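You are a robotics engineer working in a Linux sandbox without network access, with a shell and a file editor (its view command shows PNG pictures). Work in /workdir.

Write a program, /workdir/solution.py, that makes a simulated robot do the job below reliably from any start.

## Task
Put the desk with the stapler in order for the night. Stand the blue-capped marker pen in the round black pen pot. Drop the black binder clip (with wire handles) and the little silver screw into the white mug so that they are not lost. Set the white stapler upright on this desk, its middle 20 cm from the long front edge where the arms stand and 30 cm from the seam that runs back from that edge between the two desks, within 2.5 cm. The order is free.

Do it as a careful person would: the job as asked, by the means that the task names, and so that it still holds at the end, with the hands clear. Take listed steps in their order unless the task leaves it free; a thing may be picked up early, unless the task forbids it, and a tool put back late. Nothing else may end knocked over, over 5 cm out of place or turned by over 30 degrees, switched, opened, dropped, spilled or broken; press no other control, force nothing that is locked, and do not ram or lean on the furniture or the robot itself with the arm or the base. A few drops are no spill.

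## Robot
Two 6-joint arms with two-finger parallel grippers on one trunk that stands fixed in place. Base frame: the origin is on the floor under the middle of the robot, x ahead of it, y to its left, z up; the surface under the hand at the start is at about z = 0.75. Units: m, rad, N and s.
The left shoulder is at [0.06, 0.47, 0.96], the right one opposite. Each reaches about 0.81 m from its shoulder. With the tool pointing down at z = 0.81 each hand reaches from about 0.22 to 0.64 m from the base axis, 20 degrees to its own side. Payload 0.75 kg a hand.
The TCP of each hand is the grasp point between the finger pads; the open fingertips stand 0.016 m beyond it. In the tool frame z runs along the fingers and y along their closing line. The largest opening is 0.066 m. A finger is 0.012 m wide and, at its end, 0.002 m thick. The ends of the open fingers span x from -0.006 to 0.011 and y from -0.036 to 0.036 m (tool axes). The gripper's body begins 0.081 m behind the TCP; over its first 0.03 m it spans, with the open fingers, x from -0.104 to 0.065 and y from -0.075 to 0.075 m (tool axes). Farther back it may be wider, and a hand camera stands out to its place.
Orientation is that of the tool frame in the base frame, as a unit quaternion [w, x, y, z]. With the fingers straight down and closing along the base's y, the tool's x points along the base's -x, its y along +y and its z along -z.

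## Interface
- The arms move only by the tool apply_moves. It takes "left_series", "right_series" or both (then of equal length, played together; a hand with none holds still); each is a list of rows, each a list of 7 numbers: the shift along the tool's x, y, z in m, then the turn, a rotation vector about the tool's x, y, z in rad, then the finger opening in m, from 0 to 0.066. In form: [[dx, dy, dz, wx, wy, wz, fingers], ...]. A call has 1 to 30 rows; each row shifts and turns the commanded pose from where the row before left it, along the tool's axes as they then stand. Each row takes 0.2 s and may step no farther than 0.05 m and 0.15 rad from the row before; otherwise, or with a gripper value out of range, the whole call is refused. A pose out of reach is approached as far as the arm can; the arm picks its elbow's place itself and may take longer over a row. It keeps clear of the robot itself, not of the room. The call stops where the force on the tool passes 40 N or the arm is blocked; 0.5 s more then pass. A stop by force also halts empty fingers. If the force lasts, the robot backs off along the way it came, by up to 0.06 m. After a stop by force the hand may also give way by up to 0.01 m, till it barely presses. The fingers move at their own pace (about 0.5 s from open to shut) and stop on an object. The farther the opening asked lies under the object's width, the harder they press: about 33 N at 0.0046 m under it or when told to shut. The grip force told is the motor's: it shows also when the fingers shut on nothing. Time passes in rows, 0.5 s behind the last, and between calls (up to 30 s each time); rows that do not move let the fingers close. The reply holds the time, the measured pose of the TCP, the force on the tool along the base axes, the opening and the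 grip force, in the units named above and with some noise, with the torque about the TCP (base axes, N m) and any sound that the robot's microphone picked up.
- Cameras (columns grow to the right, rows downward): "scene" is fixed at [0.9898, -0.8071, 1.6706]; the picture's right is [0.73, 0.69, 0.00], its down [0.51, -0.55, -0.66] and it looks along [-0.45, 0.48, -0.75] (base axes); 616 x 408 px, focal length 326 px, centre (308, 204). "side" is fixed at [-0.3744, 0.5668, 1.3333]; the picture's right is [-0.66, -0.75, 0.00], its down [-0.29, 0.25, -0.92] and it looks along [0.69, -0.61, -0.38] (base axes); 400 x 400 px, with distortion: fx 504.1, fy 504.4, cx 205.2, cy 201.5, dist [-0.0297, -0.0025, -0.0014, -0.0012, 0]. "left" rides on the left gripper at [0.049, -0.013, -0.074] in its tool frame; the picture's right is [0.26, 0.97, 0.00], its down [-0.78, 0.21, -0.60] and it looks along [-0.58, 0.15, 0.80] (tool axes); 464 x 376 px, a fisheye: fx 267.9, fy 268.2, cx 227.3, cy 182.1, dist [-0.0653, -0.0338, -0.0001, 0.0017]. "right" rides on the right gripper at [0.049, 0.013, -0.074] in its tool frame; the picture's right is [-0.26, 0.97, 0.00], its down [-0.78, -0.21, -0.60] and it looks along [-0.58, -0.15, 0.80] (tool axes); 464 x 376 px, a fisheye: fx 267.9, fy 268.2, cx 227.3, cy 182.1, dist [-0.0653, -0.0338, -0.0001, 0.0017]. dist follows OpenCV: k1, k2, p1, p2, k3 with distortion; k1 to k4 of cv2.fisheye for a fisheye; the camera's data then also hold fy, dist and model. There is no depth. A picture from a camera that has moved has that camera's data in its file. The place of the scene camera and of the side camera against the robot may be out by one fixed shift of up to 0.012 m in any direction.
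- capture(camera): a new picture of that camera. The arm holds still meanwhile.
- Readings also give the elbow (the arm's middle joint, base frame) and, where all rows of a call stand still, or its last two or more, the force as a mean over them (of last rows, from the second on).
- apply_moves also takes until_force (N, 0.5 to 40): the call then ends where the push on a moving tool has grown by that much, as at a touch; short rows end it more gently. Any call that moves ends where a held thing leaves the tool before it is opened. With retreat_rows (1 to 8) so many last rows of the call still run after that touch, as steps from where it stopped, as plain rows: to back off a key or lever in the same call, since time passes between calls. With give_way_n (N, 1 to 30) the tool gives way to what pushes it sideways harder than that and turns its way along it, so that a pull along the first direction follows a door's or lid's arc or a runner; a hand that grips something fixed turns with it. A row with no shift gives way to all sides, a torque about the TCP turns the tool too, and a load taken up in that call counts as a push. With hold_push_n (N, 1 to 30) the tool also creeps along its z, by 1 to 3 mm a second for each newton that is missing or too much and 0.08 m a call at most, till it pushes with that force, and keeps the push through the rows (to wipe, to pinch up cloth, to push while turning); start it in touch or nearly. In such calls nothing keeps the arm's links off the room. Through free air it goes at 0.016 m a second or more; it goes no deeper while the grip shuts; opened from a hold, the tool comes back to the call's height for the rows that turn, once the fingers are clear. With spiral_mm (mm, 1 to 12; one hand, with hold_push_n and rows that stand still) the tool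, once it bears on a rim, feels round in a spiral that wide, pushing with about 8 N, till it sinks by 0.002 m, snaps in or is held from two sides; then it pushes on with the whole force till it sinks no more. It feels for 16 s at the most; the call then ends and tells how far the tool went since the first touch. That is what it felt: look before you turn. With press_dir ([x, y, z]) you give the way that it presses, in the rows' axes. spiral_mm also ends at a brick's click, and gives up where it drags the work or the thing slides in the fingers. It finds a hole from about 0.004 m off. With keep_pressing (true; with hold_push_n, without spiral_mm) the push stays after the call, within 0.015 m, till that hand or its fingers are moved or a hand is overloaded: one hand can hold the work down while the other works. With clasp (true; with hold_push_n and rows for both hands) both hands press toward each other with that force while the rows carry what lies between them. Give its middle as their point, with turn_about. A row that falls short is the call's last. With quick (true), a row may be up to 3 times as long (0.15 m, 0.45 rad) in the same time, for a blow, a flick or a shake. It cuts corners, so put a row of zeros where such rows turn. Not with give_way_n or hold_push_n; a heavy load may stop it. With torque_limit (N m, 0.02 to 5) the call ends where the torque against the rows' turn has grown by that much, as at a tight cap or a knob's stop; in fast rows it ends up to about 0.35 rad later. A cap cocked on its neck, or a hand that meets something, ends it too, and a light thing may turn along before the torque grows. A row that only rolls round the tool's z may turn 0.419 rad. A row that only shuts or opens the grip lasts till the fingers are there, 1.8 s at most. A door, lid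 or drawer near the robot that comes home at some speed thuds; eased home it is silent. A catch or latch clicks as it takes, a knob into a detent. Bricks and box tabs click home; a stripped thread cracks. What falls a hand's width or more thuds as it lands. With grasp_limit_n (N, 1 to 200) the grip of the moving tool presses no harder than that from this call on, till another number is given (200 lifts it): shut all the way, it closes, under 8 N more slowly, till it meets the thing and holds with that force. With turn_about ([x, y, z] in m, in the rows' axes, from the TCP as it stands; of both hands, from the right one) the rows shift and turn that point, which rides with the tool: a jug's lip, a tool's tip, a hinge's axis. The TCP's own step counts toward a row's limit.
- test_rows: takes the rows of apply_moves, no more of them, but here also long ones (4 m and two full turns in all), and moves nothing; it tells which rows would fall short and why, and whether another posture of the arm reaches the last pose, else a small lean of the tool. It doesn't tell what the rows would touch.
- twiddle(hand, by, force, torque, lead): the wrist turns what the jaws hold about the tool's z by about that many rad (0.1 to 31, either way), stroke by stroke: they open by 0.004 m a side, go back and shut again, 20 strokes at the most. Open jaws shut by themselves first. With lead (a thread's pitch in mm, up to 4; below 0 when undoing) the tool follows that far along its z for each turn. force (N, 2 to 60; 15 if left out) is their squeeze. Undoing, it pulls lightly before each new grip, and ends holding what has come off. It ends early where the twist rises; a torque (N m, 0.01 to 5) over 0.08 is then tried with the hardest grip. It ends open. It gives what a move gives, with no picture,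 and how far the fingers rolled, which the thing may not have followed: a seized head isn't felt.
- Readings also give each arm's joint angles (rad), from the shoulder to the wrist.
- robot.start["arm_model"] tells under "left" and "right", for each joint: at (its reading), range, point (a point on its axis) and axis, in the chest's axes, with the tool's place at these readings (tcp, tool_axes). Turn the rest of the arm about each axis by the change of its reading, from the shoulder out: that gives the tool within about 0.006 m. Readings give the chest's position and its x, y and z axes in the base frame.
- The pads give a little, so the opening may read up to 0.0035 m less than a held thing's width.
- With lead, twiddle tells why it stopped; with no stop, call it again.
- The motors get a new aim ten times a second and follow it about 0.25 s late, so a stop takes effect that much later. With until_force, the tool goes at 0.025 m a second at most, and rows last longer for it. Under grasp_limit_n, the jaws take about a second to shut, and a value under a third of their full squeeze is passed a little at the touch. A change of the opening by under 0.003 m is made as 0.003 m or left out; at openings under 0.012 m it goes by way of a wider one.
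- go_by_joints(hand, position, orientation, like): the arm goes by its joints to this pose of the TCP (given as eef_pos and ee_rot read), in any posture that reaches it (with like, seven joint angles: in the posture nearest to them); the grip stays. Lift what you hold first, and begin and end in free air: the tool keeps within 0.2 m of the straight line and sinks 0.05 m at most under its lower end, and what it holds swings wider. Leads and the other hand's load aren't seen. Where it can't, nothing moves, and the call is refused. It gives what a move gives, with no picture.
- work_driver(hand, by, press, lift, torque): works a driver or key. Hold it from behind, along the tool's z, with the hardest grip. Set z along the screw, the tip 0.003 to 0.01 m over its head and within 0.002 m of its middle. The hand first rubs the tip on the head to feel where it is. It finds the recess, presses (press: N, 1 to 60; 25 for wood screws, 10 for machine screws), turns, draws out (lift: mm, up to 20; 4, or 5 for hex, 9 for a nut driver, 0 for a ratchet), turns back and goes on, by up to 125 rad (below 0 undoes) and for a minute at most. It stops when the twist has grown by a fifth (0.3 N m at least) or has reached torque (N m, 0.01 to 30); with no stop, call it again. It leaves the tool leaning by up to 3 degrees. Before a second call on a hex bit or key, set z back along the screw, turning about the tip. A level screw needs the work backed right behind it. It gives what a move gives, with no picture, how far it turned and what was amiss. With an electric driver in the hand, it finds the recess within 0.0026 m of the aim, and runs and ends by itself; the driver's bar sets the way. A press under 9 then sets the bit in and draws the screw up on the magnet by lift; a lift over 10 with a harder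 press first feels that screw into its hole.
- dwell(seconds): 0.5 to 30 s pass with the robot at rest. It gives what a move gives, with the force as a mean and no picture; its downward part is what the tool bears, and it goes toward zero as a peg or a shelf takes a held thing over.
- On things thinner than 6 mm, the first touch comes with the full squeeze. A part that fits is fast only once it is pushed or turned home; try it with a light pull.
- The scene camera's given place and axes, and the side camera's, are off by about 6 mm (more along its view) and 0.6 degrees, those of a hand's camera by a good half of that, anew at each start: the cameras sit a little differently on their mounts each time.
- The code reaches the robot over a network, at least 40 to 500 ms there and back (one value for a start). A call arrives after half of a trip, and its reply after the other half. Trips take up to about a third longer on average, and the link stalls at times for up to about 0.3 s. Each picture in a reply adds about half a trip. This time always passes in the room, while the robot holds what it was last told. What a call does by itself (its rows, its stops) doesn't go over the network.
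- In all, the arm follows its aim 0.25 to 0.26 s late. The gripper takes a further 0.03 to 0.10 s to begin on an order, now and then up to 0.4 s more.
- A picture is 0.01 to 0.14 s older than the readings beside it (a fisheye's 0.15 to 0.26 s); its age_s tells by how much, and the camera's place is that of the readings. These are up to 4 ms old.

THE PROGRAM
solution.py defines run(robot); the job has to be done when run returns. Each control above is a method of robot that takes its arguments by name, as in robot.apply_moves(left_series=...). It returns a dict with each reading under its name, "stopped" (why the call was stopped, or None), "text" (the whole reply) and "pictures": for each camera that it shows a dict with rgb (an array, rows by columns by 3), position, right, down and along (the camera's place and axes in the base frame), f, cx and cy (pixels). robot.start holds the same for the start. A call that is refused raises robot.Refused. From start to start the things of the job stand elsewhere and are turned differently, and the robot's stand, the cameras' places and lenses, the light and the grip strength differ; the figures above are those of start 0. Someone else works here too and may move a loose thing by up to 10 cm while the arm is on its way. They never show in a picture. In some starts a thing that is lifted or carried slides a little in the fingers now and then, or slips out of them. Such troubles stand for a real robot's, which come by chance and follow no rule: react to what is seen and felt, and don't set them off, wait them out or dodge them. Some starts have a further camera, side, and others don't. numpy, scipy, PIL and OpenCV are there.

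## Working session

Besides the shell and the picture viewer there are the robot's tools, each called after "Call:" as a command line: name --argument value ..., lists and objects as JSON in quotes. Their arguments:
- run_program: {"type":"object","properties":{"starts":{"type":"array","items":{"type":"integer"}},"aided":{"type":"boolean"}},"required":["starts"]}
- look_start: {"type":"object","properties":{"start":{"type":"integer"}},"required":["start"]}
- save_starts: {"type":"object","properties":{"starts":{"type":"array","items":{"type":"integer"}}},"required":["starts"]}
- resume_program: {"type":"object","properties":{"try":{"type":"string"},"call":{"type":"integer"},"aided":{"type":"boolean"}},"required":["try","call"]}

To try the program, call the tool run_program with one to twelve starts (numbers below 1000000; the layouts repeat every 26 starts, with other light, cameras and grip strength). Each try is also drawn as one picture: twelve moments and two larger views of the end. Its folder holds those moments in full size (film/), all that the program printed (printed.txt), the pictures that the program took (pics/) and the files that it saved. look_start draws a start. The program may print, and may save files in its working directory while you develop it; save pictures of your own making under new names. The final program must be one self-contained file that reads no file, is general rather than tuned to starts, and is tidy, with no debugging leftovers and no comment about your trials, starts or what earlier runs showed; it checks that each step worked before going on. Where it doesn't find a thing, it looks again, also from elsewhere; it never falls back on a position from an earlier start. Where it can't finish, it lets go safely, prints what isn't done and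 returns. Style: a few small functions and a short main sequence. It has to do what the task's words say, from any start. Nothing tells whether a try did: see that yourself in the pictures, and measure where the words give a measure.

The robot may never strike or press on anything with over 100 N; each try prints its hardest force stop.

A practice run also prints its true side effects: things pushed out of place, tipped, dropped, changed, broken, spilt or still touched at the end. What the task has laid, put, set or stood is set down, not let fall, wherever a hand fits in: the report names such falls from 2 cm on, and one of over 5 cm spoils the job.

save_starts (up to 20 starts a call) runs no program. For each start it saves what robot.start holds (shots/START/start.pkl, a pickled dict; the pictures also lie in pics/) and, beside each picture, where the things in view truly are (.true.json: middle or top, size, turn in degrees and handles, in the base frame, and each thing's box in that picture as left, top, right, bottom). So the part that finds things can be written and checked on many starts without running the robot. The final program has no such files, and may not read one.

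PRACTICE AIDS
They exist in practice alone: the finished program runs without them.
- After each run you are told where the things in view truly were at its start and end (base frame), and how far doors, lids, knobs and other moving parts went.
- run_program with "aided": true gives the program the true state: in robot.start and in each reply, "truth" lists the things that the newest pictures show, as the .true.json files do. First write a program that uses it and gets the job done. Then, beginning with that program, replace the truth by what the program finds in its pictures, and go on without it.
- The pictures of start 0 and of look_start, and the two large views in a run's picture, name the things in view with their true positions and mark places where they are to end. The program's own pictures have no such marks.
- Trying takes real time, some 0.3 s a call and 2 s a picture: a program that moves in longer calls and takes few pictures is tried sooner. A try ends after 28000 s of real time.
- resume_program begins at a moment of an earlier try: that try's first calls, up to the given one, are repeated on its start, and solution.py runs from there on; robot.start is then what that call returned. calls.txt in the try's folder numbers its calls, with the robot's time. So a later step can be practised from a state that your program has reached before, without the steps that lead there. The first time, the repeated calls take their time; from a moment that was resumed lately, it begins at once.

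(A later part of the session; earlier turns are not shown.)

```bash
cd /workdir && wc -l sol.py && sed -n 1,480p sol.py
```

```text
965 sol.py
"""Tidy the desk: pen into the pot, clip and screw into the mug, stapler onto its spot."""
import itertools
from collections import namedtuple
from contextlib import suppress

import cv2
import numpy as np
from scipy.ndimage import gaussian_filter1d, maximum_filter, minimum_filter
from scipy.spatial.transform import Rotation

DESK, DESK_DEPTH = 0.75, 0.614
FROM_FRONT, FROM_SEAM = 0.20, 0.30
UP = np.array([0.0, 0.0, 1.0])
DOWN = np.diag([-1.0, 1.0, -1.0])
OPEN = 0.066
PAD = np.array([0.005, 0.0, 0.008])
PARK = np.array([0.0, -0.5, 1.8, 0.0, 1.75, 0.0])


class Retry(Exception):
    """A step did not work out."""


class Lost(Retry):
    """A thing was not found anywhere."""


# ---------------------------------------------------------------- geometry

def turn(axes, *angles):
    angles = np.stack(np.broadcast_arrays(*angles), -1)
    return Rotation.from_euler(axes, angles.reshape(-1, len(axes))).as_matrix().reshape(angles.shape[:-1] + (3, 3))


def inverse(rot):
    return np.swapaxes(rot, -1, -2)


def blend(first, last, shares):
    """Orientations on the shortest turn from one to another."""
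    return first @ Rotation.from_rotvec(np.outer(shares, Rotation.from_matrix(first.T @ last).as_rotvec())).as_matrix()


def wrap(angle):
    return (angle + np.pi) % (2 * np.pi) - np.pi


def grid(*ranges):
    return np.stack(np.meshgrid(*ranges, indexing="ij"), -1).reshape(-1, len(ranges))


def placed(points, poses):
    """A thing's own points in the base frame, for poses (x, y, yaw) on the desk."""
    cos, sin = np.cos(poses[..., 2:]), np.sin(poses[..., 2:])
    x, y, z = np.moveaxis(points, -1, 0)
    return np.stack(np.broadcast_arrays(poses[..., :1] + cos * x - sin * y, poses[..., 1:2] + sin * x + cos * y, z + DESK), -1)


def climb(score, start, step, rounds=8):
    """Pattern search for the top of a vectorised score."""
    moves = np.unique(grid(*[(0, -1, 1)] * len(start)) * step, axis=0)
    for k in range(rounds):
        tries = start + moves * 0.7 ** k
        values = score(tries)
        start = tries[values.argmax()]
    return start, values.max()


# ---------------------------------------------------------------- pictures

TIP_OUTLINE = np.array([[0.0157, 0.0155, -0.015], [0.010, 0, 0.016], [0, 0, 0.016], [-0.0123, 0.003, -0.020]])
FINGER = np.array([[x, y, z] for x, z, thick in ((0.010, 0.016, 0.002), (0, 0.016, 0.002), (0.028, -0.048, 0.027),
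                   (0.031, -0.07, 0.03), (-0.024, -0.058, 0.025), (-0.024, -0.08, 0.04)) for y in (0, thick)])


def sample(image, pixels):
    flat = np.asarray(pixels, np.float32).reshape(-1, 2)
    values = cv2.remap(image, np.resize(flat, (len(flat) // 1024 + 1, 1024, 2)), None, cv2.INTER_LINEAR, borderValue=np.nan)
    return values.ravel()[:len(flat)].reshape(pixels.shape[:-1])


class View:
    """A hand camera's picture, with the camera's corrected place and the fingers masked out."""

    def __init__(self, arm, picture):
        self.arm, self.picture, self.joints, self.opening, self.load = arm, picture, arm.read_joints(), arm.width(), arm.load
        rgb = cv2.GaussianBlur(picture["rgb"].astype(np.float32), (0, 0), 0.8) + 8
        self.grey, self.blue = np.log(rgb.mean(2)), np.log(rgb[..., 2] / rgb[..., 0])
        self.place()

    def lens(self, rays):
        x, y, z = np.moveaxis(rays.astype(np.float32), -1, 0)
        radius = np.sqrt(x * x + y * y) + 1e-9
        angle = np.minimum(np.arctan2(radius, z), 1.3)
        scale = angle * np.polyval(np.float32([*self.picture["dist"][::-1], 1]), angle * angle) / radius
        f, fy, cx, cy = (float(self.picture[key]) for key in ("f", "fy", "cx", "cy"))
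        return np.stack([x * scale * f + cx, y * scale * fy + cy], -1)

    def tool_pixels(self, points):
        return self.lens((points - self.arm.mount) @ self.arm.camera_axes.T)

    def read(self, layer, points):
        """The layer's values where points of the base frame show; NaN where they are hidden."""
        return sample(self.layers[layer], self.lens((points - self.eye) @ self.axes.T))

    def place(self):
        arm = self.arm
        position, rot, _ = arm.forward(self.joints + arm.slack)
        self.eye, self.axes = position + rot @ arm.mount, arm.camera_axes @ rot.T
        rows, columns = np.indices(self.grey.shape)
        hidden = (np.hypot(columns - self.picture["cx"], rows - self.picture["cy"]) > 228).astype(np.uint8)
        bodies = [(FINGER + [0, self.opening / 2, 0]) * [1, side, 1] for side in (-1, 1)]
        if len(self.load):
            bulk = self.load[self.load[:, 3] == self.load[:, 3].max()]
            bodies.append((bulk[:, None, :3] + bulk[:, None, 3:] * 1.3 * np.r_[np.eye(3), -np.eye(3)]).reshape(-1, 3))
        for corners in bodies:
            edges = self.tool_pixels(np.linspace(corners[:, None], corners[None], 7).reshape(-1, 3))
            cv2.fillConvexPoly(hidden, cv2.convexHull(edges.astype(np.int32)), 1)
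        self.clear = cv2.dilate(hidden, np.ones((7, 7))) == 0
        busy = np.log(cv2.GaussianBlur(np.hypot(*np.gradient(self.grey)), (0, 0), 1.0) + 0.02)
        self.layers = {name: np.where(self.clear, layer, np.nan).astype(np.float32)
                       for name, layer in (("grey", self.grey), ("blue", self.blue), ("busy", busy))}

    def straight_edges(self, size=640, focal=230):
        """Normals, in the tool's axes, of the planes through the camera and each straight edge, as long as the edge."""
        rays = np.c_[grid(range(size), range(size))[:, ::-1] - size / 2, np.full(size * size, focal)]
        flat = np.nan_to_num(np.exp(sample(self.grey - np.median(self.grey[self.clear]), self.lens(rays))))
        lines = cv2.createLineSegmentDetector(quant=1.0).detect(np.clip(flat * 140, 0, 255).astype(np.uint8).reshape(size, size))[0]
        ends = np.insert(np.zeros((0, 2, 2)) if lines is None else lines.reshape(-1, 2, 2) - size / 2, 2, focal, -1)
        ends /= np.linalg.norm(ends, axis=-1, keepdims=True)
        seen = np.isfinite(sample(self.layers["grey"], self.lens(np.linspace(ends[:, 0], ends[:, 1], 7)))).mean(0) > 0.7
        normals = np.cross(ends[:, 0], ends[:, 1])
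        return normals[seen & (np.linalg.norm(normals, axis=1) > 0.08)] @ self.arm.camera_axes


def fit_mount(views):
    """Where the camera sits on the hand, from the outline of the fingertips."""
    view, grey = views[0], np.max([v.grey for v in views], 0)
    points = np.linspace(TIP_OUTLINE[:-1], TIP_OUTLINE[1:], 12)[1:-1].reshape(-1, 3) + [0, view.opening / 2, 0]
    along = np.tile(np.diff(TIP_OUTLINE, axis=0), (10, 1))
    points, along = np.r_[points, points * [1, -1, 1]], np.r_[along, along * [-1, 1, -1]]
    tangent = view.tool_pixels(points + along * 0.01) - view.tool_pixels(points)
    inward = tangent[:, ::-1] * [1, -1] / np.linalg.norm(tangent, axis=1, keepdims=True)

    def contrast(shifts):
        at = view.tool_pixels(points - shifts[:, None])
        return sum(np.tanh(sample(grey, at - w * inward) - sample(grey, at + w * inward)).mean(1) for w in (1.5, 4))
    shifts = grid(*[np.linspace(-0.009, 0.009, 13)] * 3)
    return view.arm.mount + climb(contrast, shifts[contrast(shifts).argmax()], 0.001)[0]


def fit_slack(views):
    """The offsets of the three wrist joints that make the room's straight edges run along the base axes."""
    edges = [view.straight_edges() for view in views]

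    def squareness(slacks, width):
        total = -10 * (slacks ** 2).sum(1)
        for view, normals in zip(views, edges):
            length = np.linalg.norm(normals, axis=1)
            askew = np.abs(view.arm.forward(view.joints + np.c_[0 * slacks, slacks])[1] @ normals.T).min(1) / length
            total += np.exp(-(askew / width) ** 2) @ length
        return total
    slacks = grid(*[np.linspace(-0.12, 0.12, 13)] * 3)
    return climb(lambda tries: squareness(tries, 0.015), slacks[squareness(slacks, 0.03).argmax()], 0.01, 10)[0]


def find_seam(views, axis, across, along):
    """Where a thin dark line crosses this axis of the desk."""
    offsets = np.arange(*across, 0.001)
    points = np.insert(grid(offsets, np.linspace(*along, 40))[:, [axis, 1 - axis]], 2, DESK, 1)
    aside, votes = np.eye(3)[axis] * 0.006, 0
    for view in views:
        depth = np.minimum(view.read("grey", points - aside), view.read("grey", points + aside)) - view.read("grey", points)
        votes += np.nan_to_num(np.tanh(depth / 0.15)).clip(0) / np.linalg.norm(points - view.eye, axis=1) ** 3
    votes = gaussian_filter1d(votes.reshape(len(offsets), -1).sum(1), 4)
    if votes.max() < 2.5 * np.median(votes):
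        raise Retry("the seams between the desks were not found")
    return offsets[votes.argmax()]


# ---------------------------------------------------------------- the things

def cue(layer, contrast, corners, high, low, count=3):
    """The layer is higher, by about contrast or more, at a margin high outside an outline than at a margin low.

    The corners (x, y, top, foot) give one half of the outline, from the rear to the front. It is seen at the height
    foot where its side faces the camera, elsewhere at the height top."""
    corners = np.array(corners, float)
    spots = np.linspace(corners[:-1], corners[1:], 2 * count + 1)[1::2].reshape(-1, 4)
    outward = np.tile(np.diff(corners, axis=0)[:, [1, 0]] * [-1, 1], (count, 1))
    outward /= np.linalg.norm(outward, axis=1, keepdims=True)
    return Cue(layer, contrast, np.r_[spots, spots * [1, -1, 1, 1]], np.r_[outward, outward * [1, -1]], (high, low))


def ring(layer, contrast, height, high, low):
    angles = np.arange(24) * np.pi / 12
    return Cue(layer, contrast, np.tile([0, 0, height, height], (24, 1)), np.c_[np.cos(angles), np.sin(angles)], (high, low))


Cue = namedtuple("Cue", "layer contrast spots outward margins")
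CAP = [(0.019, 0, 0.02, 0.02), (0.019, 0.009, 0.011, 0.008), (0.067, 0.009, 0.011, 0.007), (0.067, 0, 0.018, 0)]
BARREL = [(-0.06, 0, 0.02, 0.02), (-0.06, 0.0085, 0.01, 0.009), (0.019, 0.0085, 0.01, 0.009), (0.019, 0, 0.02, 0.02)]
JAWS = [(-0.01, 0, 0.016, 0), (-0.01, 0.016, 0.016, 0), (0.009, 0.016, 0.009, 0.005), (0.009, 0.006, 0.009, 0.005)]
WIRES = [(0.016, 0.006, 0.005, 0.005), (0.037, 0.006, 0.005, 0.005), (0.037, 0, 0.005, 0.005)]
LID = [(-0.06, 0, 0.029, 0.029), (-0.06, 0.014, 0.029, 0.029), (-0.03, 0.014, 0.041, 0.041), (0, 0.014, 0.05, 0.05),
       (0.052, 0.014, 0.059, 0.059), (0.052, 0, 0.059, 0.059)]
HANDLE = [(0.047, 0.006, 0.083, 0.083), (0.062, 0.006, 0.081, 0.081), (0.075, 0.006, 0.066, 0.066)]
CUES = {
    "pen": [cue("blue", 0.4, CAP, -0.003, 0.004), cue("blue", 0.4, CAP, -0.007, 0.008), cue("grey", 0.1, BARREL, -0.004, 0.003)],
    "clip": [cue("grey", 0.5, JAWS, 0.003, -0.003), cue("grey", 0.7, JAWS, 0.011, -0.006), cue("grey", 0.1, WIRES, 0.007, -0.001)],
    "screw": [ring("busy", 1.0, 0.006, 0.0055, 0.013), ring("busy", 1.0, 0.006, 0.004, 0.018)],
    "stapler": [cue("grey", 0.06, LID, -0.002, 0.002), cue("grey", 0.12, LID, -0.006, 0.006)],
    "mug": [ring("grey", 0.15, 0.095, 0.037, 0.032), ring("grey", 0.3, 0.095, 0.037, 0.02)],
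    "handle": [cue("grey", 0.15, HANDLE, -0.004, 0.005)],
    "pot": [ring("grey", 0.4, 0.096, 0.045, 0.038), ring("grey", 0.6, 0.004, 0.046, 0.032)],
}
THINGS = ("pot", "mug", "stapler", "pen", "clip", "screw")
ROUND = ("screw", "mug", "pot")
SURE = {"pen": 0.4, "clip": 0.3, "screw": 0.2, "stapler": 0.3, "mug": 0.4, "pot": 0.2}
SURE_CLOSE = 0.25


def likeness(view, name, poses):
    """How well the picture agrees with the thing at each pose (x, y, yaw), and how far that counts."""
    sight = view.eye - placed(np.zeros((1, 3)), poses)[:, 0]
    eye = placed(sight[:, None], poses * [0, 0, -1])[..., :2]
    scores, shown = [], []
    for layer, contrast, spots, outward, margins in CUES[name]:
        heights = np.where(((eye - spots[:, :2]) * outward).sum(-1) > 0, spots[:, 3], spots[:, 2])
        high, low = (view.read(layer, placed(np.dstack(np.broadcast_arrays(*(spots[:, :2] + margin * outward).T, heights)), poses))
                     for margin in margins)
        votes = np.tanh((high - low) / contrast)
        count = np.isfinite(votes).sum(1).clip(1)
        mean = np.nansum(votes, 1) / count
        scatter = np.sqrt(np.nansum((votes - mean[:, None]) ** 2, 1) / count)
        scores.append(mean - (1.3 if name == "screw" else 0.6) * scatter)
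        shown.append(count / len(spots))
    nearness = np.minimum(0.35 / np.linalg.norm(sight, axis=1), 1) ** 3
    return np.mean(scores, 0), np.clip((np.min(shown, 0) - 0.25) / 0.5, 0, 1) * nearness


def find(views, name, spots, yaws):
    """Of a grid of spots and some yaws, the poses that the pictures agree with best, refined, each with its score."""
    poses = np.insert(spots, 2, 0, -1)
    total, weights = np.zeros((2, len(yaws)) + spots.shape[:2])
    slop = 3 if len(views) > 1 else 1
    for view in views:
        sight = np.insert(spots, 2, DESK + CUES[name][0].spots[:, 2].mean(), -1) - view.eye
        near = np.linalg.norm(sight, axis=-1).clip(0, 0.6) < sight @ view.axes[2] / 0.6
        near &= np.linalg.norm(sight, axis=-1) < 0.6
        for k, yaw in enumerate(yaws):
            score, weight = np.zeros((2,) + near.shape)
            score[near], weight[near] = likeness(view, name, poses[near] + [0, 0, yaw])
            total[k] += maximum_filter(score * weight, slop)
            weights[k] += maximum_filter(weight, slop)
    scores, found = total / (weights + 0.3), []
    for _ in range(12 if len(views) > 1 else 4):
        k, i, j = np.unravel_index(scores.argmax(), scores.shape)
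        scores[np.cos(yaws - yaws[k]) > 0.8, max(i - 3, 0):i + 4, max(j - 3, 0):j + 4] = -1
        found.append(refine(views, name, poses[i, j] + [0, 0, yaws[k]]))
    return found


def refine(views, name, start):
    """Fit the thing in each picture by itself, from this pose on; the mean pose and score."""
    fits, step = [(start, 0, 0.1)], 0.006 if name == "pot" else 0.003
    for view in views:
        if likeness(view, name, start[None])[1][0] > 0.1:
            pose, score = climb(lambda poses: likeness(view, name, poses)[0], start, [step, step, 0.1 * (name not in ROUND)])
            fits.append((pose, score, likeness(view, name, pose[None])[1][0]))
    poses, scores, weights = map(np.array, zip(*fits))
    return np.average(poses, 0, weights * scores.clip(0.01) ** 2), np.average(scores, 0, weights)


def find_handle(views, mug):
    poses = grid(mug[:1], mug[1:2], np.arange(-np.pi, np.pi, 0.05))
    votes = sum(np.prod(likeness(view, "handle", poses), 0) for view in views)
    return poses[gaussian_filter1d(votes, 2, mode="wrap").argmax(), 2]


# ---------------------------------------------------------------- the arms

BODY = np.array([[0, y, -0.097, 0.02] for y in (-0.057, -0.02, 0.02, 0.057)] +
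                [[0.047, 0, -0.087, 0.027], [-0.085, 0, -0.112, 0.028], [-0.05, 0, -0.12, 0.03],
                 [0, 0, -0.135, 0.042], [0, 0, -0.19, 0.042]])
FINGER_BALLS = np.concatenate([np.linspace([0.008, 0.001, 0.012, 0.003], [0.017, 0.013, -0.06, 0.013], 5),
                               np.linspace([0.002, 0.001, 0.012, 0.003], [-0.013, 0.013, -0.06, 0.012], 5)])
NO_LOAD = np.zeros((0, 4))
CRANK = np.arctan(0.2)
STRETCHED = 0.9
TALL_THINGS = (0.5, 0, 0, 0.5, 0.7, 0, DESK, DESK + 0.1)
TRAIL = np.array([[-3, -95, -15, -4, -4, -4], [3, -8, 3, 4, 5, 4]]) / 1000


def distance(points, blocks):
    """From each point to the nearest block (x, y, yaw, half length, half width, rounding, bottom, top)."""
    x, y, yaw, length, width, rounding, bottom, top = np.transpose(blocks)
    dx, dy, z = points[..., :1] - x, points[..., 1:2] - y, points[..., 2:]

    def join(a, b):
        return np.hypot(a.clip(0), b.clip(0)) + np.maximum(a, b).clip(None, 0)
    flat = join(abs(dx * np.cos(yaw) + dy * np.sin(yaw)) - length, abs(dy * np.cos(yaw) - dx * np.sin(yaw)) - width)
    return join(flat - rounding, np.maximum(z - top, bottom - z)).min(-1)


class Arm:
    """One arm. Its joint angles and poses are the true ones: the readings, corrected by what pictures and touches have shown."""

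    def __init__(self, robot, name):
        self.robot, self.name, self.reading = robot, name, robot.start
        model, picture = robot.start["arm_model"][name], robot.start["pictures"][name]
        shoulder, elbow, wrist = np.array(model["point"])[[1, 3, 5]]
        self.side = np.sign(shoulder[1])
        self.signs = np.where([1, 0, 0, 1, 0, 1], np.sign(model["axis"][0][2]), 1)
        self.shoulder = shoulder + robot.start["chest position"]
        self.links = np.linalg.norm(np.diff([shoulder, elbow, wrist, model["tcp"]], axis=0), axis=1)
        self.limits = np.delete(model["range"], 2, 0).T
        self.limits[0, 4] = 0.15
        self.slack, self.shift, self.fingers, self.load = np.zeros(6), np.zeros(3), OPEN, NO_LOAD
        self.aim, self.stalls = self.read_joints(), 0
        position, rot = self.pose()
        self.mount, self.camera_axes = rot.T @ (picture["position"] - position), np.array([picture[key] for key in ("right", "down", "along")]) @ rot

    def read_joints(self):
        return np.delete(self.reading[self.name + "_joint angles"], 2)

    def joints(self):
        return self.read_joints() + self.slack

    def width(self):
        return self.reading[self.name + "_grip_width"]

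    def pose(self):
        return self.forward(self.joints())[:2]

    def calibrate(self, wrist_slack):
        """Take on the wrist's offsets; with the tool straight down over the middle of the desk they leave the TCP as read."""
        usual = self.solve(np.array([0.42, 0.3 * self.side, 0.85]), DOWN)[0]
        self.slack, self.shift = np.r_[0, 0, 0, wrist_slack], np.zeros(3)
        self.shift = self.forward(usual)[0] - self.forward(usual + self.slack)[0]

    def forward(self, joints):
        """The tool's pose at these joint angles, and the elbow's place."""
        q = np.moveaxis(joints * self.signs, -1, 0)
        elbow = self.shoulder + self.shift + self.links[0] * turn("ZY", q[0], q[1] + CRANK)[..., 2]
        forearm = turn("ZY", q[0], q[1] + q[2])
        rot = forearm @ turn("ZYZ", *q[3:])
        return elbow + self.links[1] * forearm[..., 2] + self.links[2] * rot[..., 2], rot, elbow

    def solve(self, position, rot):
        """The joint angles nearest to these poses, and their room to the limits (rad; below 0: out of reach)."""
        upper, fore, hand = self.links
        x, y, z = np.moveaxis(position - hand * rot[..., 2] - self.shoulder - self.shift, -1, 0)
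        reach = np.sqrt(x * x + y * y + z * z)
        spare = upper + fore - 0.007 - reach
        bend = np.arccos(((reach + spare.clip(None, 0)) ** 2 - upper ** 2 - fore ** 2) / (2 * upper * fore))
        waist = np.arctan2(y, x)
        lift = np.arctan2(np.hypot(x, y), z) - np.arctan2(fore * np.sin(bend), upper + fore * np.cos(bend))
        m = inverse(turn("ZY", waist, lift + bend)) @ rot
        joints = np.stack([waist, lift - CRANK, bend + CRANK, np.arctan2(m[..., 1, 2], m[..., 0, 2]),
                           np.arccos(m[..., 2, 2].clip(-1, 1)), np.arctan2(m[..., 2, 1], -m[..., 2, 0])], -1) * self.signs
        low, high = self.limits + self.slack + [[0.06], [-0.06]]
        return joints.clip(low, high), np.minimum(np.minimum(joints - low, high - joints).min(-1), spare * 5)

    def clearance(self, joints, blocks, opening, load, at_work=False):
        """The gap between the blocks or the desk and the arm with its load. At work, fingers and load may touch the desk."""
        position, rot, elbow = self.forward(joints)
        fingers = FINGER_BALLS + [0, opening / 2, 0, 0]
        balls = np.r_[BODY, fingers, fingers * [1, -1, 1, 1], load]
        points = position[..., None, :] + balls[:, :3] @ inverse(rot)
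        forearm = np.linspace(elbow, position - self.links[2] * rot[..., 2], 5, axis=-2)
        points, radii = np.concatenate([forearm, points], -2), np.r_[[0.04] * 5, balls[:, 3]]
        above = (points[..., 2] - DESK - radii)[..., :5 + len(BODY) if at_work else None]
        return np.minimum((distance(points, blocks) - radii).min(-1), above.min(-1))

    def line(self, position, rot):
        """The joint angles along the straight way from here to a pose."""
        start, start_rot = self.pose()
        angle = Rotation.from_matrix(start_rot.T @ rot).magnitude()
        count = int(min(14, max(np.linalg.norm(position - start) / 0.02, angle / 0.1))) + 2
        return self.solve(np.linspace(start, position, count), blend(start_rot, rot, np.linspace(0, 1, count)))[0]

    def aims(self, path):
        """The readings to aim at to follow a path: a soft joint trails its aim by an angle that depends on its direction."""
        aims, lead = [self.aim], self.aim - self.read_joints()
        for joints, step in zip(path[1:], np.diff(path, axis=0)):
            reach = np.linalg.norm((self.forward(joints)[0] - self.shoulder)[:2])
            lead = (lead + 20 * step).clip(*TRAIL * [1, reach, 1, 1, 1, 1])
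            aims.append(joints - self.slack + lead)
        return np.array(aims)

    def command(self, control, aim, **arguments):
        """False where friction, which near full stretch alone can read as 40 N, has ended the call early."""
        try:
            self.reading = control(**arguments)
        except self.robot.Refused as refusal:
            raise Retry(f"a move was refused: {refusal}")
        stopped = self.reading["stopped"]
        self.aim, self.stalls = (self.read_joints(), self.stalls + 1) if stopped else (aim, 0)
        if stopped and not ("force" in stopped and self.joints()[2] < STRETCHED and self.stalls < 5):
            raise Retry(f"the {self.name} arm was stopped: {stopped}")
        return not stopped

    def grip(self, opening):
        self.fingers = float(min(opening, OPEN))
        while not self.command(self.robot.apply_moves, self.aim, **{self.name + "_series": [[0] * 6 + [self.fingers]] * 3}):
            pass

    def reach(self, position, rot):
        """Go straight to a pose; what is still missing."""
        while True:
            aims = self.aims(self.line(position, rot))
            positions, rots, _ = self.forward(np.insert(aims, range(1, len(aims)), (aims[:-1] + aims[1:]) / 2, 0))
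            shifts = np.einsum("nij,ni->nj", rots[:-1], np.diff(positions, axis=0))
            turns = Rotation.from_matrix(inverse(rots[:-1]) @ rots[1:]).as_rotvec()
            rows = np.c_[shifts, turns, [self.fingers] * len(turns)].tolist()
            if self.command(self.robot.apply_moves, aims[-1], **{self.name + "_series": rows}):
                return position - self.pose()[0]

    def jump(self, aim):
        """Go by the joints to where they read like this."""
        position, rot, _ = self.forward(aim)
        while not self.command(self.robot.go_by_joints, aim, hand=self.name, position=(position - self.shift).tolist(),
                               orientation=np.roll(Rotation.from_matrix(rot).as_quat(), 1).tolist(), like=np.insert(aim, 2, 0).tolist()):
            pass

    def glide(self, position, rot, within=0.004):
        """Go straight to a pose, and make up for what the soft joints leave over."""
        bias = np.zeros(3)
        for _ in range(4):
            missing = self.reach(position + bias, rot) - bias
            if np.linalg.norm(missing) < within:
                break
            bias = (bias + missing).clip(-0.01, 0.01)

    def feel(self, position, rot, step=0.003):
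        """Creep straight down to a pose; True where something bore the tool up or held it back on the way."""
        start, bias = self.pose()[0], np.zeros(3)
        length = np.linalg.norm(position - start)
        way = (position - start) / length
        for target in np.linspace(start, position, int(length / step) + 2)[1:]:
            missing = self.reach(target + bias, rot) - bias
            push = self.reading[self.name + "_force"][2]
            if push > 12 or missing @ way > (0.005 if push > 6 else 0.025):
                self.reach(*self.pose())
                return True
            bias = (bias + 0.4 * (missing - way * (missing @ way))).clip(-0.005, 0.005)
        return False

    def swing(self, goal, blocks):
        """Go by the joints: up till there is room above all that may stand on the desk, across, and down."""
        ends = np.array([self.joints(), goal])
        positions, rots, _ = self.forward(ends)
        routes = []
        for level in np.arange(0.9, 1.2, 0.025):
            low = positions[:, 2] < level - 0.015
            vias = self.solve(np.c_[positions[:, :2], [level] * 2], rots)[0]
            route = np.array([ends[0], *np.where(low[:, None], vias, ends), ends[1]])
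            legs = np.linspace(route[:-1], route[1:], 30, axis=1)
            rise, sink = self.clearance(legs[::2], blocks, self.width(), self.load)
            across = self.clearance(legs[1], [*blocks, TALL_THINGS], self.width(), self.load)
            gap = min(across.min() - 0.03, rise.min() - min(rise[0], 0.02) + 0.01, sink.min() - min(sink[-1], 0.02) + 0.01)
            routes.append((min(gap, 0), route[1:][[low[0], True, low[1]]]))
        for stop in max(routes, key=lambda pair: pair[0])[1]:
            for aim in self.aims(np.linspace(self.joints(), stop, int(abs(stop - self.joints()).max() / 1.3) + 2))[1:]:
                self.jump(aim)

    def carry(self, position, rot, blocks):
        """Take a load to a pose: low, by the shortest clear way round what stands on the desk, or else over the top."""
        start, start_rot = self.pose()
        vias = (start + position) / 2 + grid(*[np.linspace(-0.2, 0.2, 11)] * 2, [0, 0.02])
        points = np.concatenate([np.linspace(start, vias, 12, False, axis=1), np.linspace(vias, position, 13, axis=1)], 1)
        rots = blend(start_rot, rot, np.linspace(0, 1, 25))
        paths, room = self.solve(points, rots)
        gaps = self.clearance(paths, blocks, self.width(), self.load, at_work=True)
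        out, left = np.linalg.norm(points - start, axis=-1), np.linalg.norm(points - position, axis=-1)
        needed = np.minimum(gaps[:, :1] + 0.2 * out, gaps[:, -1:] + 0.2 * left).clip(None, 0.035) - 0.005
        clear = ((room > 0) & (gaps > needed)).all(1) & (abs(np.diff(paths, axis=1)).max((1, 2)) < 0.2)
        if clear.any():
            self.reach(vias[np.where(clear, (out ** 2 + left ** 2)[:, 12], np.inf).argmin()], rots[12])
```

```bash
cd /workdir && sed -n 480,1000p sol.py
```

```text
            self.reach(vias[np.where(clear, (out ** 2 + left ** 2)[:, 12], np.inf).argmin()], rots[12])
            self.reach(position, rot)
        else:
            self.swing(paths[0, -1], blocks)

    def look(self):
        return View(self, self.robot.capture(camera=self.name)["pictures"][self.name])


# ---------------------------------------------------------------- the desk

SURVEY = ((0.28, 0.36, -45), (0.39, 0.20, 0), (0.48, 0.38, -45), (0.48, 0.30, -90), (0.40, 0.40, -135), (0.39, 0.12, -135))
ASIDES = (0, 0.035, 0.07)
SIGHT = np.array([-0.21, 0.0, 0.978])
SOLIDS = {"pen": [(0, 0.058, 0, 0.01, 0.02)], "clip": [(0, 0.01, 0.016, 0, 0.017), (0.027, 0.016, 0.006, 0, 0.01)],
          "screw": [(0, 0, 0, 0.008, 0.013)], "stapler": [(0, 0.059, 0.016, 0, 0.06)],
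          "pot": [(0, 0, 0, 0.04, 0.098)], "mug": [(0, 0, 0, 0.04, 0.095), (0.05, 0.017, 0, 0.013, 0.085)]}
POT_WITH_PEN = [(0, 0, 0, 0.05, 0.135)]
PLATE = (-0.1, 0, 0, 0.29, 0.6, 0, 0.80, 0.85)
BASES = [(0.06, y, 0, 0, 0, 0.085, 0.85, 1.0) for y in (-0.47, 0.47)]
UNEXPLORED = [(0.5, 0, 0, 0.5, 0.7, 0, DESK, 0.87), (0.8, 0, 0, 0.13, 0.7, 0, DESK, 0.97)]


class Desk:
    """What is known of the desk: its seams and the pose (x, y, yaw) of each thing on it."""

    def __init__(self, robot):
        self.arms = [Arm(robot, name) for name in ("left", "right")]
        self.back, self.seam, self.at, self.misses, self.tried = None, None, {}, [], []

    def goal(self):
        return np.array([self.back - DESK_DEPTH + FROM_FRONT, self.seam - FROM_SEAM])

    def blocks(self, *without):
        if self.back is None:
            return [PLATE, *BASES, *UNEXPLORED]
        partition = (self.back - 0.008, self.seam - 0.58, 0, 0.018, 0.41, 0, DESK, 0.975)
        clutter = (self.back, self.seam - 0.60, 0, 0.086, 0.35, 0, DESK, 0.82)
        solids = SOLIDS if "pen" in (*self.at, *without) else {**SOLIDS, "pot": POT_WITH_PEN}
        things = [(*placed(np.array([[x, 0, 0]]), pose)[0, :2], pose[2], length, width, rounding, DESK, DESK + height)
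                  for name, pose in self.at.items() if name not in without for x, length, width, rounding, height in solids[name]]
        return [PLATE, *BASES, partition, clutter, *things]

    def park(self, arm):
        if abs(arm.joints() - PARK).max() > 0.2:
            arm.swing(PARK, self.blocks())

    def use(self, arm):
        """Make way for this arm."""
        self.park(self.arms[1 - self.arms.index(arm)])

    def survey(self, arm, aside=0.0):
        """Pictures of this arm's half of the desk from above."""
        self.use(arm)
        side, views = arm.side, []
        for x, y, yaw in SURVEY:
            rot = turn("ZY", side * (np.radians(yaw) - aside * 10), 0.35) @ DOWN
            with suppress(Retry):
                arm.swing(arm.solve(np.array([x, side * (y + aside), 1.04]), rot)[0], self.blocks())
            views.append(arm.look())
        return views

    def explore(self, aside):
        """Calibrate both hands, and find the seams and the things."""
        views = []
        for arm in self.arms:
            own = self.survey(arm, aside)
            arm.mount = fit_mount(own)
            for view in own:
                view.place()
            arm.calibrate(fit_slack(own))
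            for view in own:
                view.place()
            views += own
        self.seam = find_seam(views, 1, (0.25, 0.65), (0.25, 0.9))
        self.back = find_seam(views, 0, (0.6, 0.95), (self.seam - 0.15, self.seam + 0.15))
        for name in THINGS:
            self.locate(name, views)
        self.measure_seams()

    def measure_seams(self):
        """Look at the seams from straight above, where the hand's errors matter least."""
        arm, views = self.arms[0], []
        self.use(arm)
        for x, y, yaw, tilt in ((self.back - 0.04, self.seam, 2.6, 0.7), (self.goal()[0], self.seam - 0.02, -np.pi / 2, 0.3)):
            arm.swing(arm.solve(np.array([x, y, 0.91]), turn("ZY", yaw, tilt) @ DOWN)[0], self.blocks())
            views.append(arm.look())
        self.seam = find_seam(views, 1, (self.seam - 0.04, self.seam + 0.04), (0.25, self.back))
        self.back = find_seam(views, 0, (self.back - 0.04, self.back + 0.04), (self.seam - 0.12, self.seam + 0.12))

    def locate(self, name, views, within=None):
        """Find a thing in these pictures, anywhere on the desk or within a distance of its known place; True if it is there."""
        known, close = self.at.get(name), len(views) == 1
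        low, high = (known[:2] - within, known[:2] + within + 0.001) if within else ((0.15, -0.45), (self.back - 0.09, self.seam + 0.15))
        spots = np.stack(np.meshgrid(*map(np.arange, low, high, [0.003 if name in ROUND else 0.006] * 2), indexing="ij"), -1)
        yaws = known[2] + np.arange(-1, 2) * np.pi / 12 if close else np.arange(24) * np.pi / 12
        found = find(views, name, spots, np.zeros(1) if name in ROUND else yaws)
        pose, score = max(((pose, score - (0 if close else self.doubt(name, pose))) for pose, score in found), key=lambda pair: pair[1])
        if name == "mug":
            pose[2] = known[2] if close else find_handle(views, pose)
        there = score > (SURE_CLOSE if close else SURE[name])
        if there:
            self.at[name] = pose
        elif within:
            self.misses.append((name, known))
        return there

    def doubt(self, name, pose):
        """What speaks against a find: something else stands there or looks alike there, or it was sought there in vain."""
        taken = distance(np.r_[pose[:2], DESK + 0.005], self.blocks(name)) < 0
        alike = pose[0] > self.back - 0.12 or abs(pose[1] - self.seam) < 0.012
        in_vain = sum(missed == name and np.linalg.norm((place - pose)[:2]) < 0.03 for missed, place in self.misses)
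        return (taken + 0.3 * alike) * (name in GRIPS) + 0.15 * in_vain

    def lookouts(self, arm, name, away, lean, like):
        """Joint angles, near to like and apart from one another, at which the camera sees a thing clear of the fingers."""
        rots = turn("ZY", *grid(np.arange(24) * np.pi / 12, np.arange(-1.2, 1.0, 0.2)).T) @ DOWN
        eyes = np.r_[self.at[name][:2], DESK] - away * rots @ SIGHT
        joints, room = arm.solve(eyes - rots @ arm.mount, rots)
        gap = arm.clearance(joints, self.blocks(), OPEN, arm.load)
        costs = 4 * abs(np.arccos((-rots[:, 2] @ SIGHT).clip(-1, 1)) - lean) + 8 * (0.25 - room).clip(0) + 100 * (0.04 - gap).clip(0)
        costs += 0.15 * abs(joints - like).sum(1)
        while True:
            best = costs.argmin()
            yield joints[best]
            costs += 3 * (1 - np.linalg.norm(eyes - eyes[best], axis=1) / 0.2).clip(0)

    def inspect(self, arm, name):
        """Find a thing in pictures of its surroundings from three sides, or else by a search."""
        self.use(arm)
        views = []
        for joints in itertools.islice(self.lookouts(arm, name, 0.35, 0.45, arm.joints()), 3):
            arm.swing(joints, self.blocks())
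            views.append(arm.look())
        if not self.locate(name, views, 0.12):
            self.search(name)

    def search(self, name):
        """Look for a thing all over the desk, and again from other places; note where the others are now."""
        self.at.pop(name, None)
        for aside in ASIDES:
            views = [view for arm in self.arms for view in self.survey(arm, aside)]
            for other in THINGS:
                if other == name or other in self.at:
                    self.locate(other, views)
            if name in self.at:
                return
        raise Lost(f"the {name} was not found")


# ---------------------------------------------------------------- planning

Grip = namedtuple("Grip", "points opening widths skews rolls home")
GRIPS = {
    "pen": Grip([(0.046, 0, 0.009), (-0.046, 0, 0.009), (0, 0, 0.009)], 0.045, (0.012, 0.024), (0,), (0, -10, 10), "pot"),
    "screw": Grip([(0, 0, 0.006)], 0.032, (0.003, 0.015), range(-90, 90, 15), (0,), "mug"),
    "clip": Grip([(-0.002, 0, 0.007)], 0.054, (0.025, 0.037), (0, -12, 12), (0, -10, 10), "mug"),
    "stapler": Grip([(-0.010, 0, 0.017)], 0.052, (0.022, 0.037), (0, -8, 8), (0, -8, 8, -16, 16, -22, 22), None),
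}
Hold = namedtuple("Hold", "arm point rot")
Move = namedtuple("Move", "cost stops rot planned")


def tip_height(rot, opening):
    """How far the lowest corner of the fingertips lies above the TCP."""
    return (rot[..., 2, :] @ grid((0, 0.01), (-opening / 2, opening / 2), [0.016]).T).min(-1)


def load_of(name, hold):
    """The held thing as balls (x, y, z, radius) in the tool's frame."""
    balls = np.array([[x + along, 0, height / 2, max(width + rounding, 0.4 * height)] for x, length, width, rounding, height in SOLIDS[name]
                      for along in np.linspace(-length, length, 7) * (1 - 0.7 * min(width / (length + 1e-9), 1))])
    return np.c_[(balls[:, :3] - hold.point) @ hold.rot + PAD, balls[:, 3]]


def cheapest(arm, costs, stops, rots, planned, blocks, opening, load=NO_LOAD):
    """Of several ways, each a row of stops with one orientation, the one that costs least and has room; None if none has."""
    joints, room = arm.solve(stops, rots[:, None])
    able = (room.min(1) > 0) & (np.ptp(joints, axis=1).max(1) < 1)
    if not able.any():
        return None
    gap = arm.clearance(joints[able], blocks, opening, load, at_work=True).min(1)
    costs = costs[able] + 60 * (0.025 - gap).clip(0) + 3 * (0.25 - room[able].min(1)).clip(0)
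    costs += np.where(gap < 0, np.inf, 0.03 * abs(joints[able, 0] - arm.joints()).sum(1))
    best = costs.argmin()
    return Move(costs[best], stops[able][best], rots[able][best], planned) if gap[best] >= 0 else None


def plan_grasp(desk, name, pose, hold):
    """The stops: at the thing, just above it, and far enough back to see all of it."""
    grip = GRIPS[name]
    skews, rolls = np.radians(grid(grip.skews, grip.rolls)).T
    rots = turn("ZX", pose[2] + skews, rolls) @ hold.rot
    positions = placed(np.array([hold.point]), pose)[0] - rots @ PAD
    positions[:, 2] = np.maximum(positions[:, 2], DESK + 0.001 - tip_height(rots, grip.opening))
    costs = 3 * abs(skews) * (name not in ROUND) + 6 * abs(rolls) + (1 - abs(hold.rot[2, 2])) * (5 if name in ROUND else 2.5)
    costs += 1.5 * max(-hold.rot[2, 0], 0) * (name != "pen")
    stops = np.stack([positions, positions + 0.025 * UP, positions - 0.09 * rots[..., 2]], 1)
    return cheapest(hold.arm, costs, stops, rots, pose, desk.blocks(name), grip.opening)


def plan_release(desk, name, hold, spot=None):
    """Where to let go of the thing: in its container or on its goal, or on a spot (x, y, yaw) of the desk.

    The stops: at that place, just above it, and clear above it."""
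    home = GRIPS[name].home if spot is None else None
    place = desk.at[home] if home else np.r_[desk.goal(), 0] if spot is None else spot
    yaws = np.arange(24) * np.pi / 12 if spot is None else spot[2:]
    end = np.sign(hold.point[0])
    if home == "pot":
        pitches, anchor, heights = -end * np.radians([90, 82, 98, 75, 105]), (-end * 0.025, 0, 0.009), (0.05, 0.165, 0.165)
    elif home == "mug":
        pitches, anchor = np.radians(np.arange(-45, 46, 15)), (0.008 * (name == "clip"), 0, 0)
        heights = (0.098 if name == "clip" else 0.085, 0.145, 0.145)
    else:
        pitches, anchor, heights = [0], (0, 0, 0), (0, 0.025, 0.09)
    yaws, pitches = grid(yaws, pitches).T
    turned = turn("ZY", yaws, pitches)
    rots = turned @ hold.rot
    stops = (np.r_[place[:2], DESK] + turned @ (hold.point - anchor) - rots @ PAD)[:, None] + np.outer(heights, UP)
    costs = {"pot": 5 * abs(np.cos(pitches)) + 2 * (1 + rots[:, 2, 2] - rots[:, 2, 0].clip(None, 0)),
             "mug": 3 * (1 + rots[:, 2, 2]) + 0.3 * abs(pitches), None: 0 * yaws}[home]
    blocks = desk.blocks(name, "mug" if home == "mug" else None)
    return cheapest(hold.arm, costs, stops, rots, place, blocks, GRIPS[name].widths[1] + 0.012, NO_LOAD if home else load_of(name, hold))


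def plan_transfer(desk, name, pose, spot=None):
    """The best hold and grasp of a thing at this pose from which the same hand can deliver it; None if there is none."""
    plans, grip = [], GRIPS[name]
    arms = desk.arms[:1] if spot is None and not grip.home else desk.arms
    points = grip.points[:2] if spot is None else grip.points[-1:]
    for arm, point, flip, tilt in itertools.product(arms, points, (0, np.pi), np.radians(np.arange(-48, 49, 8))):
        hold = Hold(arm, np.array(point), turn("ZY", flip, tilt) @ DOWN)
        grasp = plan_grasp(desk, name, pose, hold)
        release = grasp and plan_release(desk, name, hold, spot)
        if release:
            failures = sum(old.arm is arm and (old.point == point).all() and np.allclose(old.rot, hold.rot, atol=0.2)
                           for old, place in desk.tried if np.linalg.norm((place - pose)[:2]) < 0.02)
            plans.append((grasp.cost + release.cost + 0.5 * failures, hold, grasp))
    return min(plans, key=lambda plan: plan[0])[1:] if plans else None


def plan_route(desk, name):
    """Hold, grasp and a spot to set the thing down for a second grasp; the spot is None where one grasp will do."""
    pose, others = desk.at[name], desk.blocks(name)
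    spots = grid(np.arange(0.34, 0.55, 0.1), np.arange(-0.16, 0.25, 0.08), np.arange(4) * np.pi / 2)
    room = distance(placed(np.zeros((1, 3)), spots)[:, 0], others).clip(None, 0.15)
    for spot in [None, *spots[np.argsort(0.1 * abs(spots[:, 1]) - room)[:24]]]:
        plan = plan_transfer(desk, name, pose, spot)
        if plan and (spot is None or plan_transfer(desk, name, spot)):
            return *plan, spot
    desk.misses.append((name, pose))
    raise Retry(f"no way to take the {name}")


def follow(move, pose):
    """A move's stops and orientation for a thing that has turned out to be at this pose."""
    spin = turn("Z", pose[2] - move.planned[2])
    return np.r_[pose[:2], 0] + (move.stops - np.r_[move.planned[:2], 0]) @ spin.T, spin @ move.rot


# ---------------------------------------------------------------- handling

def check_held(arm, name):
    low, high = GRIPS[name].widths
    if not low < arm.width() < high:
        raise Retry(f"the {name} is not in the fingers (opening {arm.width():.3f} m)")


def aim_at(desk, arm, name):
    """Refine a thing's pose from a close picture. Of the stapler, white on white, only the long edges tell anything."""
    view, known = arm.look(), desk.at[name]
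    if name == "stapler":
        poses = known + np.outer(np.arange(-0.015, 0.015, 0.001), [-np.sin(known[2]), np.cos(known[2]), 0])
        scores = gaussian_filter1d(likeness(view, name, poses)[0], 1)
        desk.at[name], there = poses[scores.argmax()], scores.max() > 0.12
    else:
        there = desk.locate(name, [view], 0.027)
    if not there:
        raise Retry(f"the {name} is not where it was")


def approach(desk, name):
    """Bring an open hand to where it sees the thing as the plan has it."""
    for _ in range(3):
        hold, grasp, spot = plan_route(desk, name)
        desk.use(hold.arm)
        desk.tried.append((hold, grasp.planned))
        hold.arm.swing(hold.arm.solve(grasp.stops[2], grasp.rot)[0], desk.blocks())
        hold.arm.grip(GRIPS[name].opening)
        aim_at(desk, hold.arm, name)
        off = desk.at[name] - grasp.planned
        if np.linalg.norm(off[:2]) < 0.02 and abs(wrap(off[2])) < 0.25:
            return hold, grasp, spot
    raise Retry(f"the {name} is never where it was seen")


def touch_desk(arm, position, rot):
    """Lower the open fingers onto the desk, which shows the hand's true height."""
    arm.feel(np.r_[position[:2], DESK - tip_height(rot, arm.fingers) - 0.016], rot)
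    position, rot = arm.pose()
    height = position[2] + tip_height(rot, arm.fingers) - DESK
    if height > 0.009:
        raise Retry("the fingers came down on something")
    arm.shift[2] -= height


def pick(desk, name):
    """Grasp a thing and lift it a little; how it is held, where it lay, and where to set it down for a second grasp."""
    hold, grasp, spot = approach(desk, name)
    arm = hold.arm
    stops, rot = follow(grasp, desk.at[name])
    arm.glide(stops[2], rot)
    if arm.feel(stops[1], rot, 0.006):
        raise Retry(f"something is in the way above the {name}")
    if name != "stapler":
        aim_at(desk, arm, name)
        stops, rot = follow(grasp, desk.at[name])
        arm.glide(stops[1], rot)
    touch_desk(arm, stops[0], rot)
    arm.glide(stops[0], rot)
    arm.grip(0)
    origin = desk.at[name]
    if arm.width() < 0.003:
        desk.misses.append((name, origin))
    check_held(arm, name)
    arm.load = load_of(name, hold)
    del desk.at[name]
    arm.glide(stops[1], rot)
    check_held(arm, name)
    return hold, origin, spot


def lower(arm, name, release, beyond):
    """Lower the held thing to a release's first stop, or beyond it till it stands; False if it met something on the way."""
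    arm.glide(release.stops[1], release.rot)
    check_held(arm, name)
    arm.feel(release.stops[0] - beyond * UP, release.rot, 0.004)
    return arm.pose()[0][2] < release.stops[0][2] + 0.024


def let_go(arm, name, release):
    arm.load = NO_LOAD
    arm.grip(arm.width() + (0.012 if name in ("screw", "clip") else 0.02))
    arm.glide(release.stops[2], release.rot, 0.01)
    arm.grip(OPEN)


def set_down(desk, name, hold, spot):
    """Set the held thing on a spot of the desk, or on its goal."""
    release = plan_release(desk, name, hold, spot)
    if not release:
        raise Retry(f"no room to set the {name} down")
    desk.use(hold.arm)
    hold.arm.carry(release.stops[1], release.rot, desk.blocks())
    if not lower(hold.arm, name, release, 0.02):
        hold.arm.glide(release.stops[2], release.rot)
        raise Retry(f"the {name} met something on its way down")
    let_go(hold.arm, name, release)
    along = release.rot @ hold.rot[0]
    desk.at[name] = np.r_[release.planned[:2], np.arctan2(along[1], along[0])]


def watch(desk, arm, home, like):
    """A picture of a container from above. One that is no longer where it was is sought first."""
    for _ in range(3):
        desk.use(arm)
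        arm.swing(next(desk.lookouts(arm, home, 0.28, 0, like)), desk.blocks())
        view, known = arm.look(), desk.at[home]
        if not desk.locate(home, [view], 0.027):
            desk.inspect(arm, home)
        elif np.linalg.norm((desk.at[home] - known)[:2]) < 0.02:
            return view
    raise Retry(f"the {home} is never where it was seen")


def inside(view, pose, height, radius):
    """A small map of what shows on a disc in a container, against the shade of the desk."""
    points = np.insert(grid(*[np.linspace(-radius, radius, 81)] * 2), 2, height, 1)
    shades = view.read("grey", placed(points, pose * [1, 1, 0])) - np.nanpercentile(view.layers["grey"], 70)
    return np.where(np.hypot(*points.T[:2]) < radius, shades, np.nan).reshape(81, 81)


def look_into(desk, home):
    if home not in desk.at:
        desk.search(home)
    view = watch(desk, desk.arms[int(desk.at[home][1] < 0.05)], home, PARK)
    return inside(view, desk.at[home], *{"mug": (0.01, 0.04), "pot": (0.09, 0.036)}[home])


def floor_shows(desk, arm, home):
    """Whether the container's dark floor is still seen beyond the fingers."""
    shades = inside(arm.look(), desk.at[home], 0.01, 0.03)
    return np.sum(shades < -0.9) >= 0.25 * np.isfinite(shades).sum()


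def something_new(before, after):
    """How many cells of a container's map are far lighter or darker than anything near them was before."""
    high, low = maximum_filter(np.nan_to_num(before, nan=np.inf), 7), minimum_filter(np.nan_to_num(before, nan=-np.inf), 7)
    after = after - np.nanmedian(after - before)
    return np.sum((after > high + 0.19) | (after < low - 0.19))


def put_in(desk, name, hold):
    """Put the held thing into its container."""
    arm, home = hold.arm, GRIPS[name].home
    release = plan_release(desk, name, hold)
    for checked in (False, True):
        watch(desk, arm, home, arm.solve(release.stops[1], release.rot)[0] if release else arm.joints())
        check_held(arm, name)
        release = plan_release(desk, name, hold)
        if not release:
            break
        arm.swing(arm.solve(release.stops[1], release.rot)[0], desk.blocks(name))
        if lower(arm, name, release, 0.02 if home == "pot" else 0) and (checked or floor_shows(desk, arm, home)):
            return let_go(arm, name, release)
        arm.glide(release.stops[2], release.rot)
    raise Retry(f"the {name} would not go into the {home}")


def back_off(desk, name, hold, origin):
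    """After a trouble: put back what is still held, and lift the open hands clear."""
    for arm in desk.arms:
        with suppress(Retry):
            if len(arm.load):
                check_held(arm, name)
                set_down(desk, name, hold, origin)
        with suppress(Retry):
            position, rot = arm.pose()
            if len(arm.load) and arm.width() > 0.003:
                arm.feel(np.r_[position[:2], DESK], rot, 0.006)
        with suppress(Retry):
            arm.load = NO_LOAD
            position, rot = arm.pose()
            if position[2] < 0.9:
                arm.grip(arm.width() + 0.012)
                arm.reach(position + 0.07 * UP, rot)
            arm.grip(OPEN)
    desk.at.pop(name, None)


def put_away(desk, name):
    """Bring one thing to its place, with several attempts; True once it is seen there."""
    home, before = GRIPS[name].home, None
    for _ in range(6):
        hold = origin = None
        try:
            if home:
                contents = look_into(desk, home)
                if before is not None and something_new(before, contents) > 10:
                    return True
                before = None
            if name not in desk.at:
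                desk.search(name)
            if not home:
                desk.inspect(desk.arms[0], name)
                if np.linalg.norm(desk.at[name][:2] - desk.goal()) < 0.01:
                    return True
            hold, origin, spot = pick(desk, name)
            if spot is not None or not home:
                set_down(desk, name, hold, spot)
            else:
                before = contents
                put_in(desk, name, hold)
        except Retry as trouble:
            print(trouble)
            back_off(desk, name, hold, origin)
            if isinstance(trouble, Lost):
                break
    return False


def run(robot):
    desk = Desk(robot)
    undone = list(GRIPS)
    for aside in ASIDES:
        with suppress(Retry):
            desk.explore(aside)
            for _ in range(2):
                undone = [name for name in undone if not put_away(desk, name)]
            break
    for arm in desk.arms:
        with suppress(Retry):
            desk.park(arm)
    for name in undone:
        print(f"Not done: the {name} was not seen in its place.")
```

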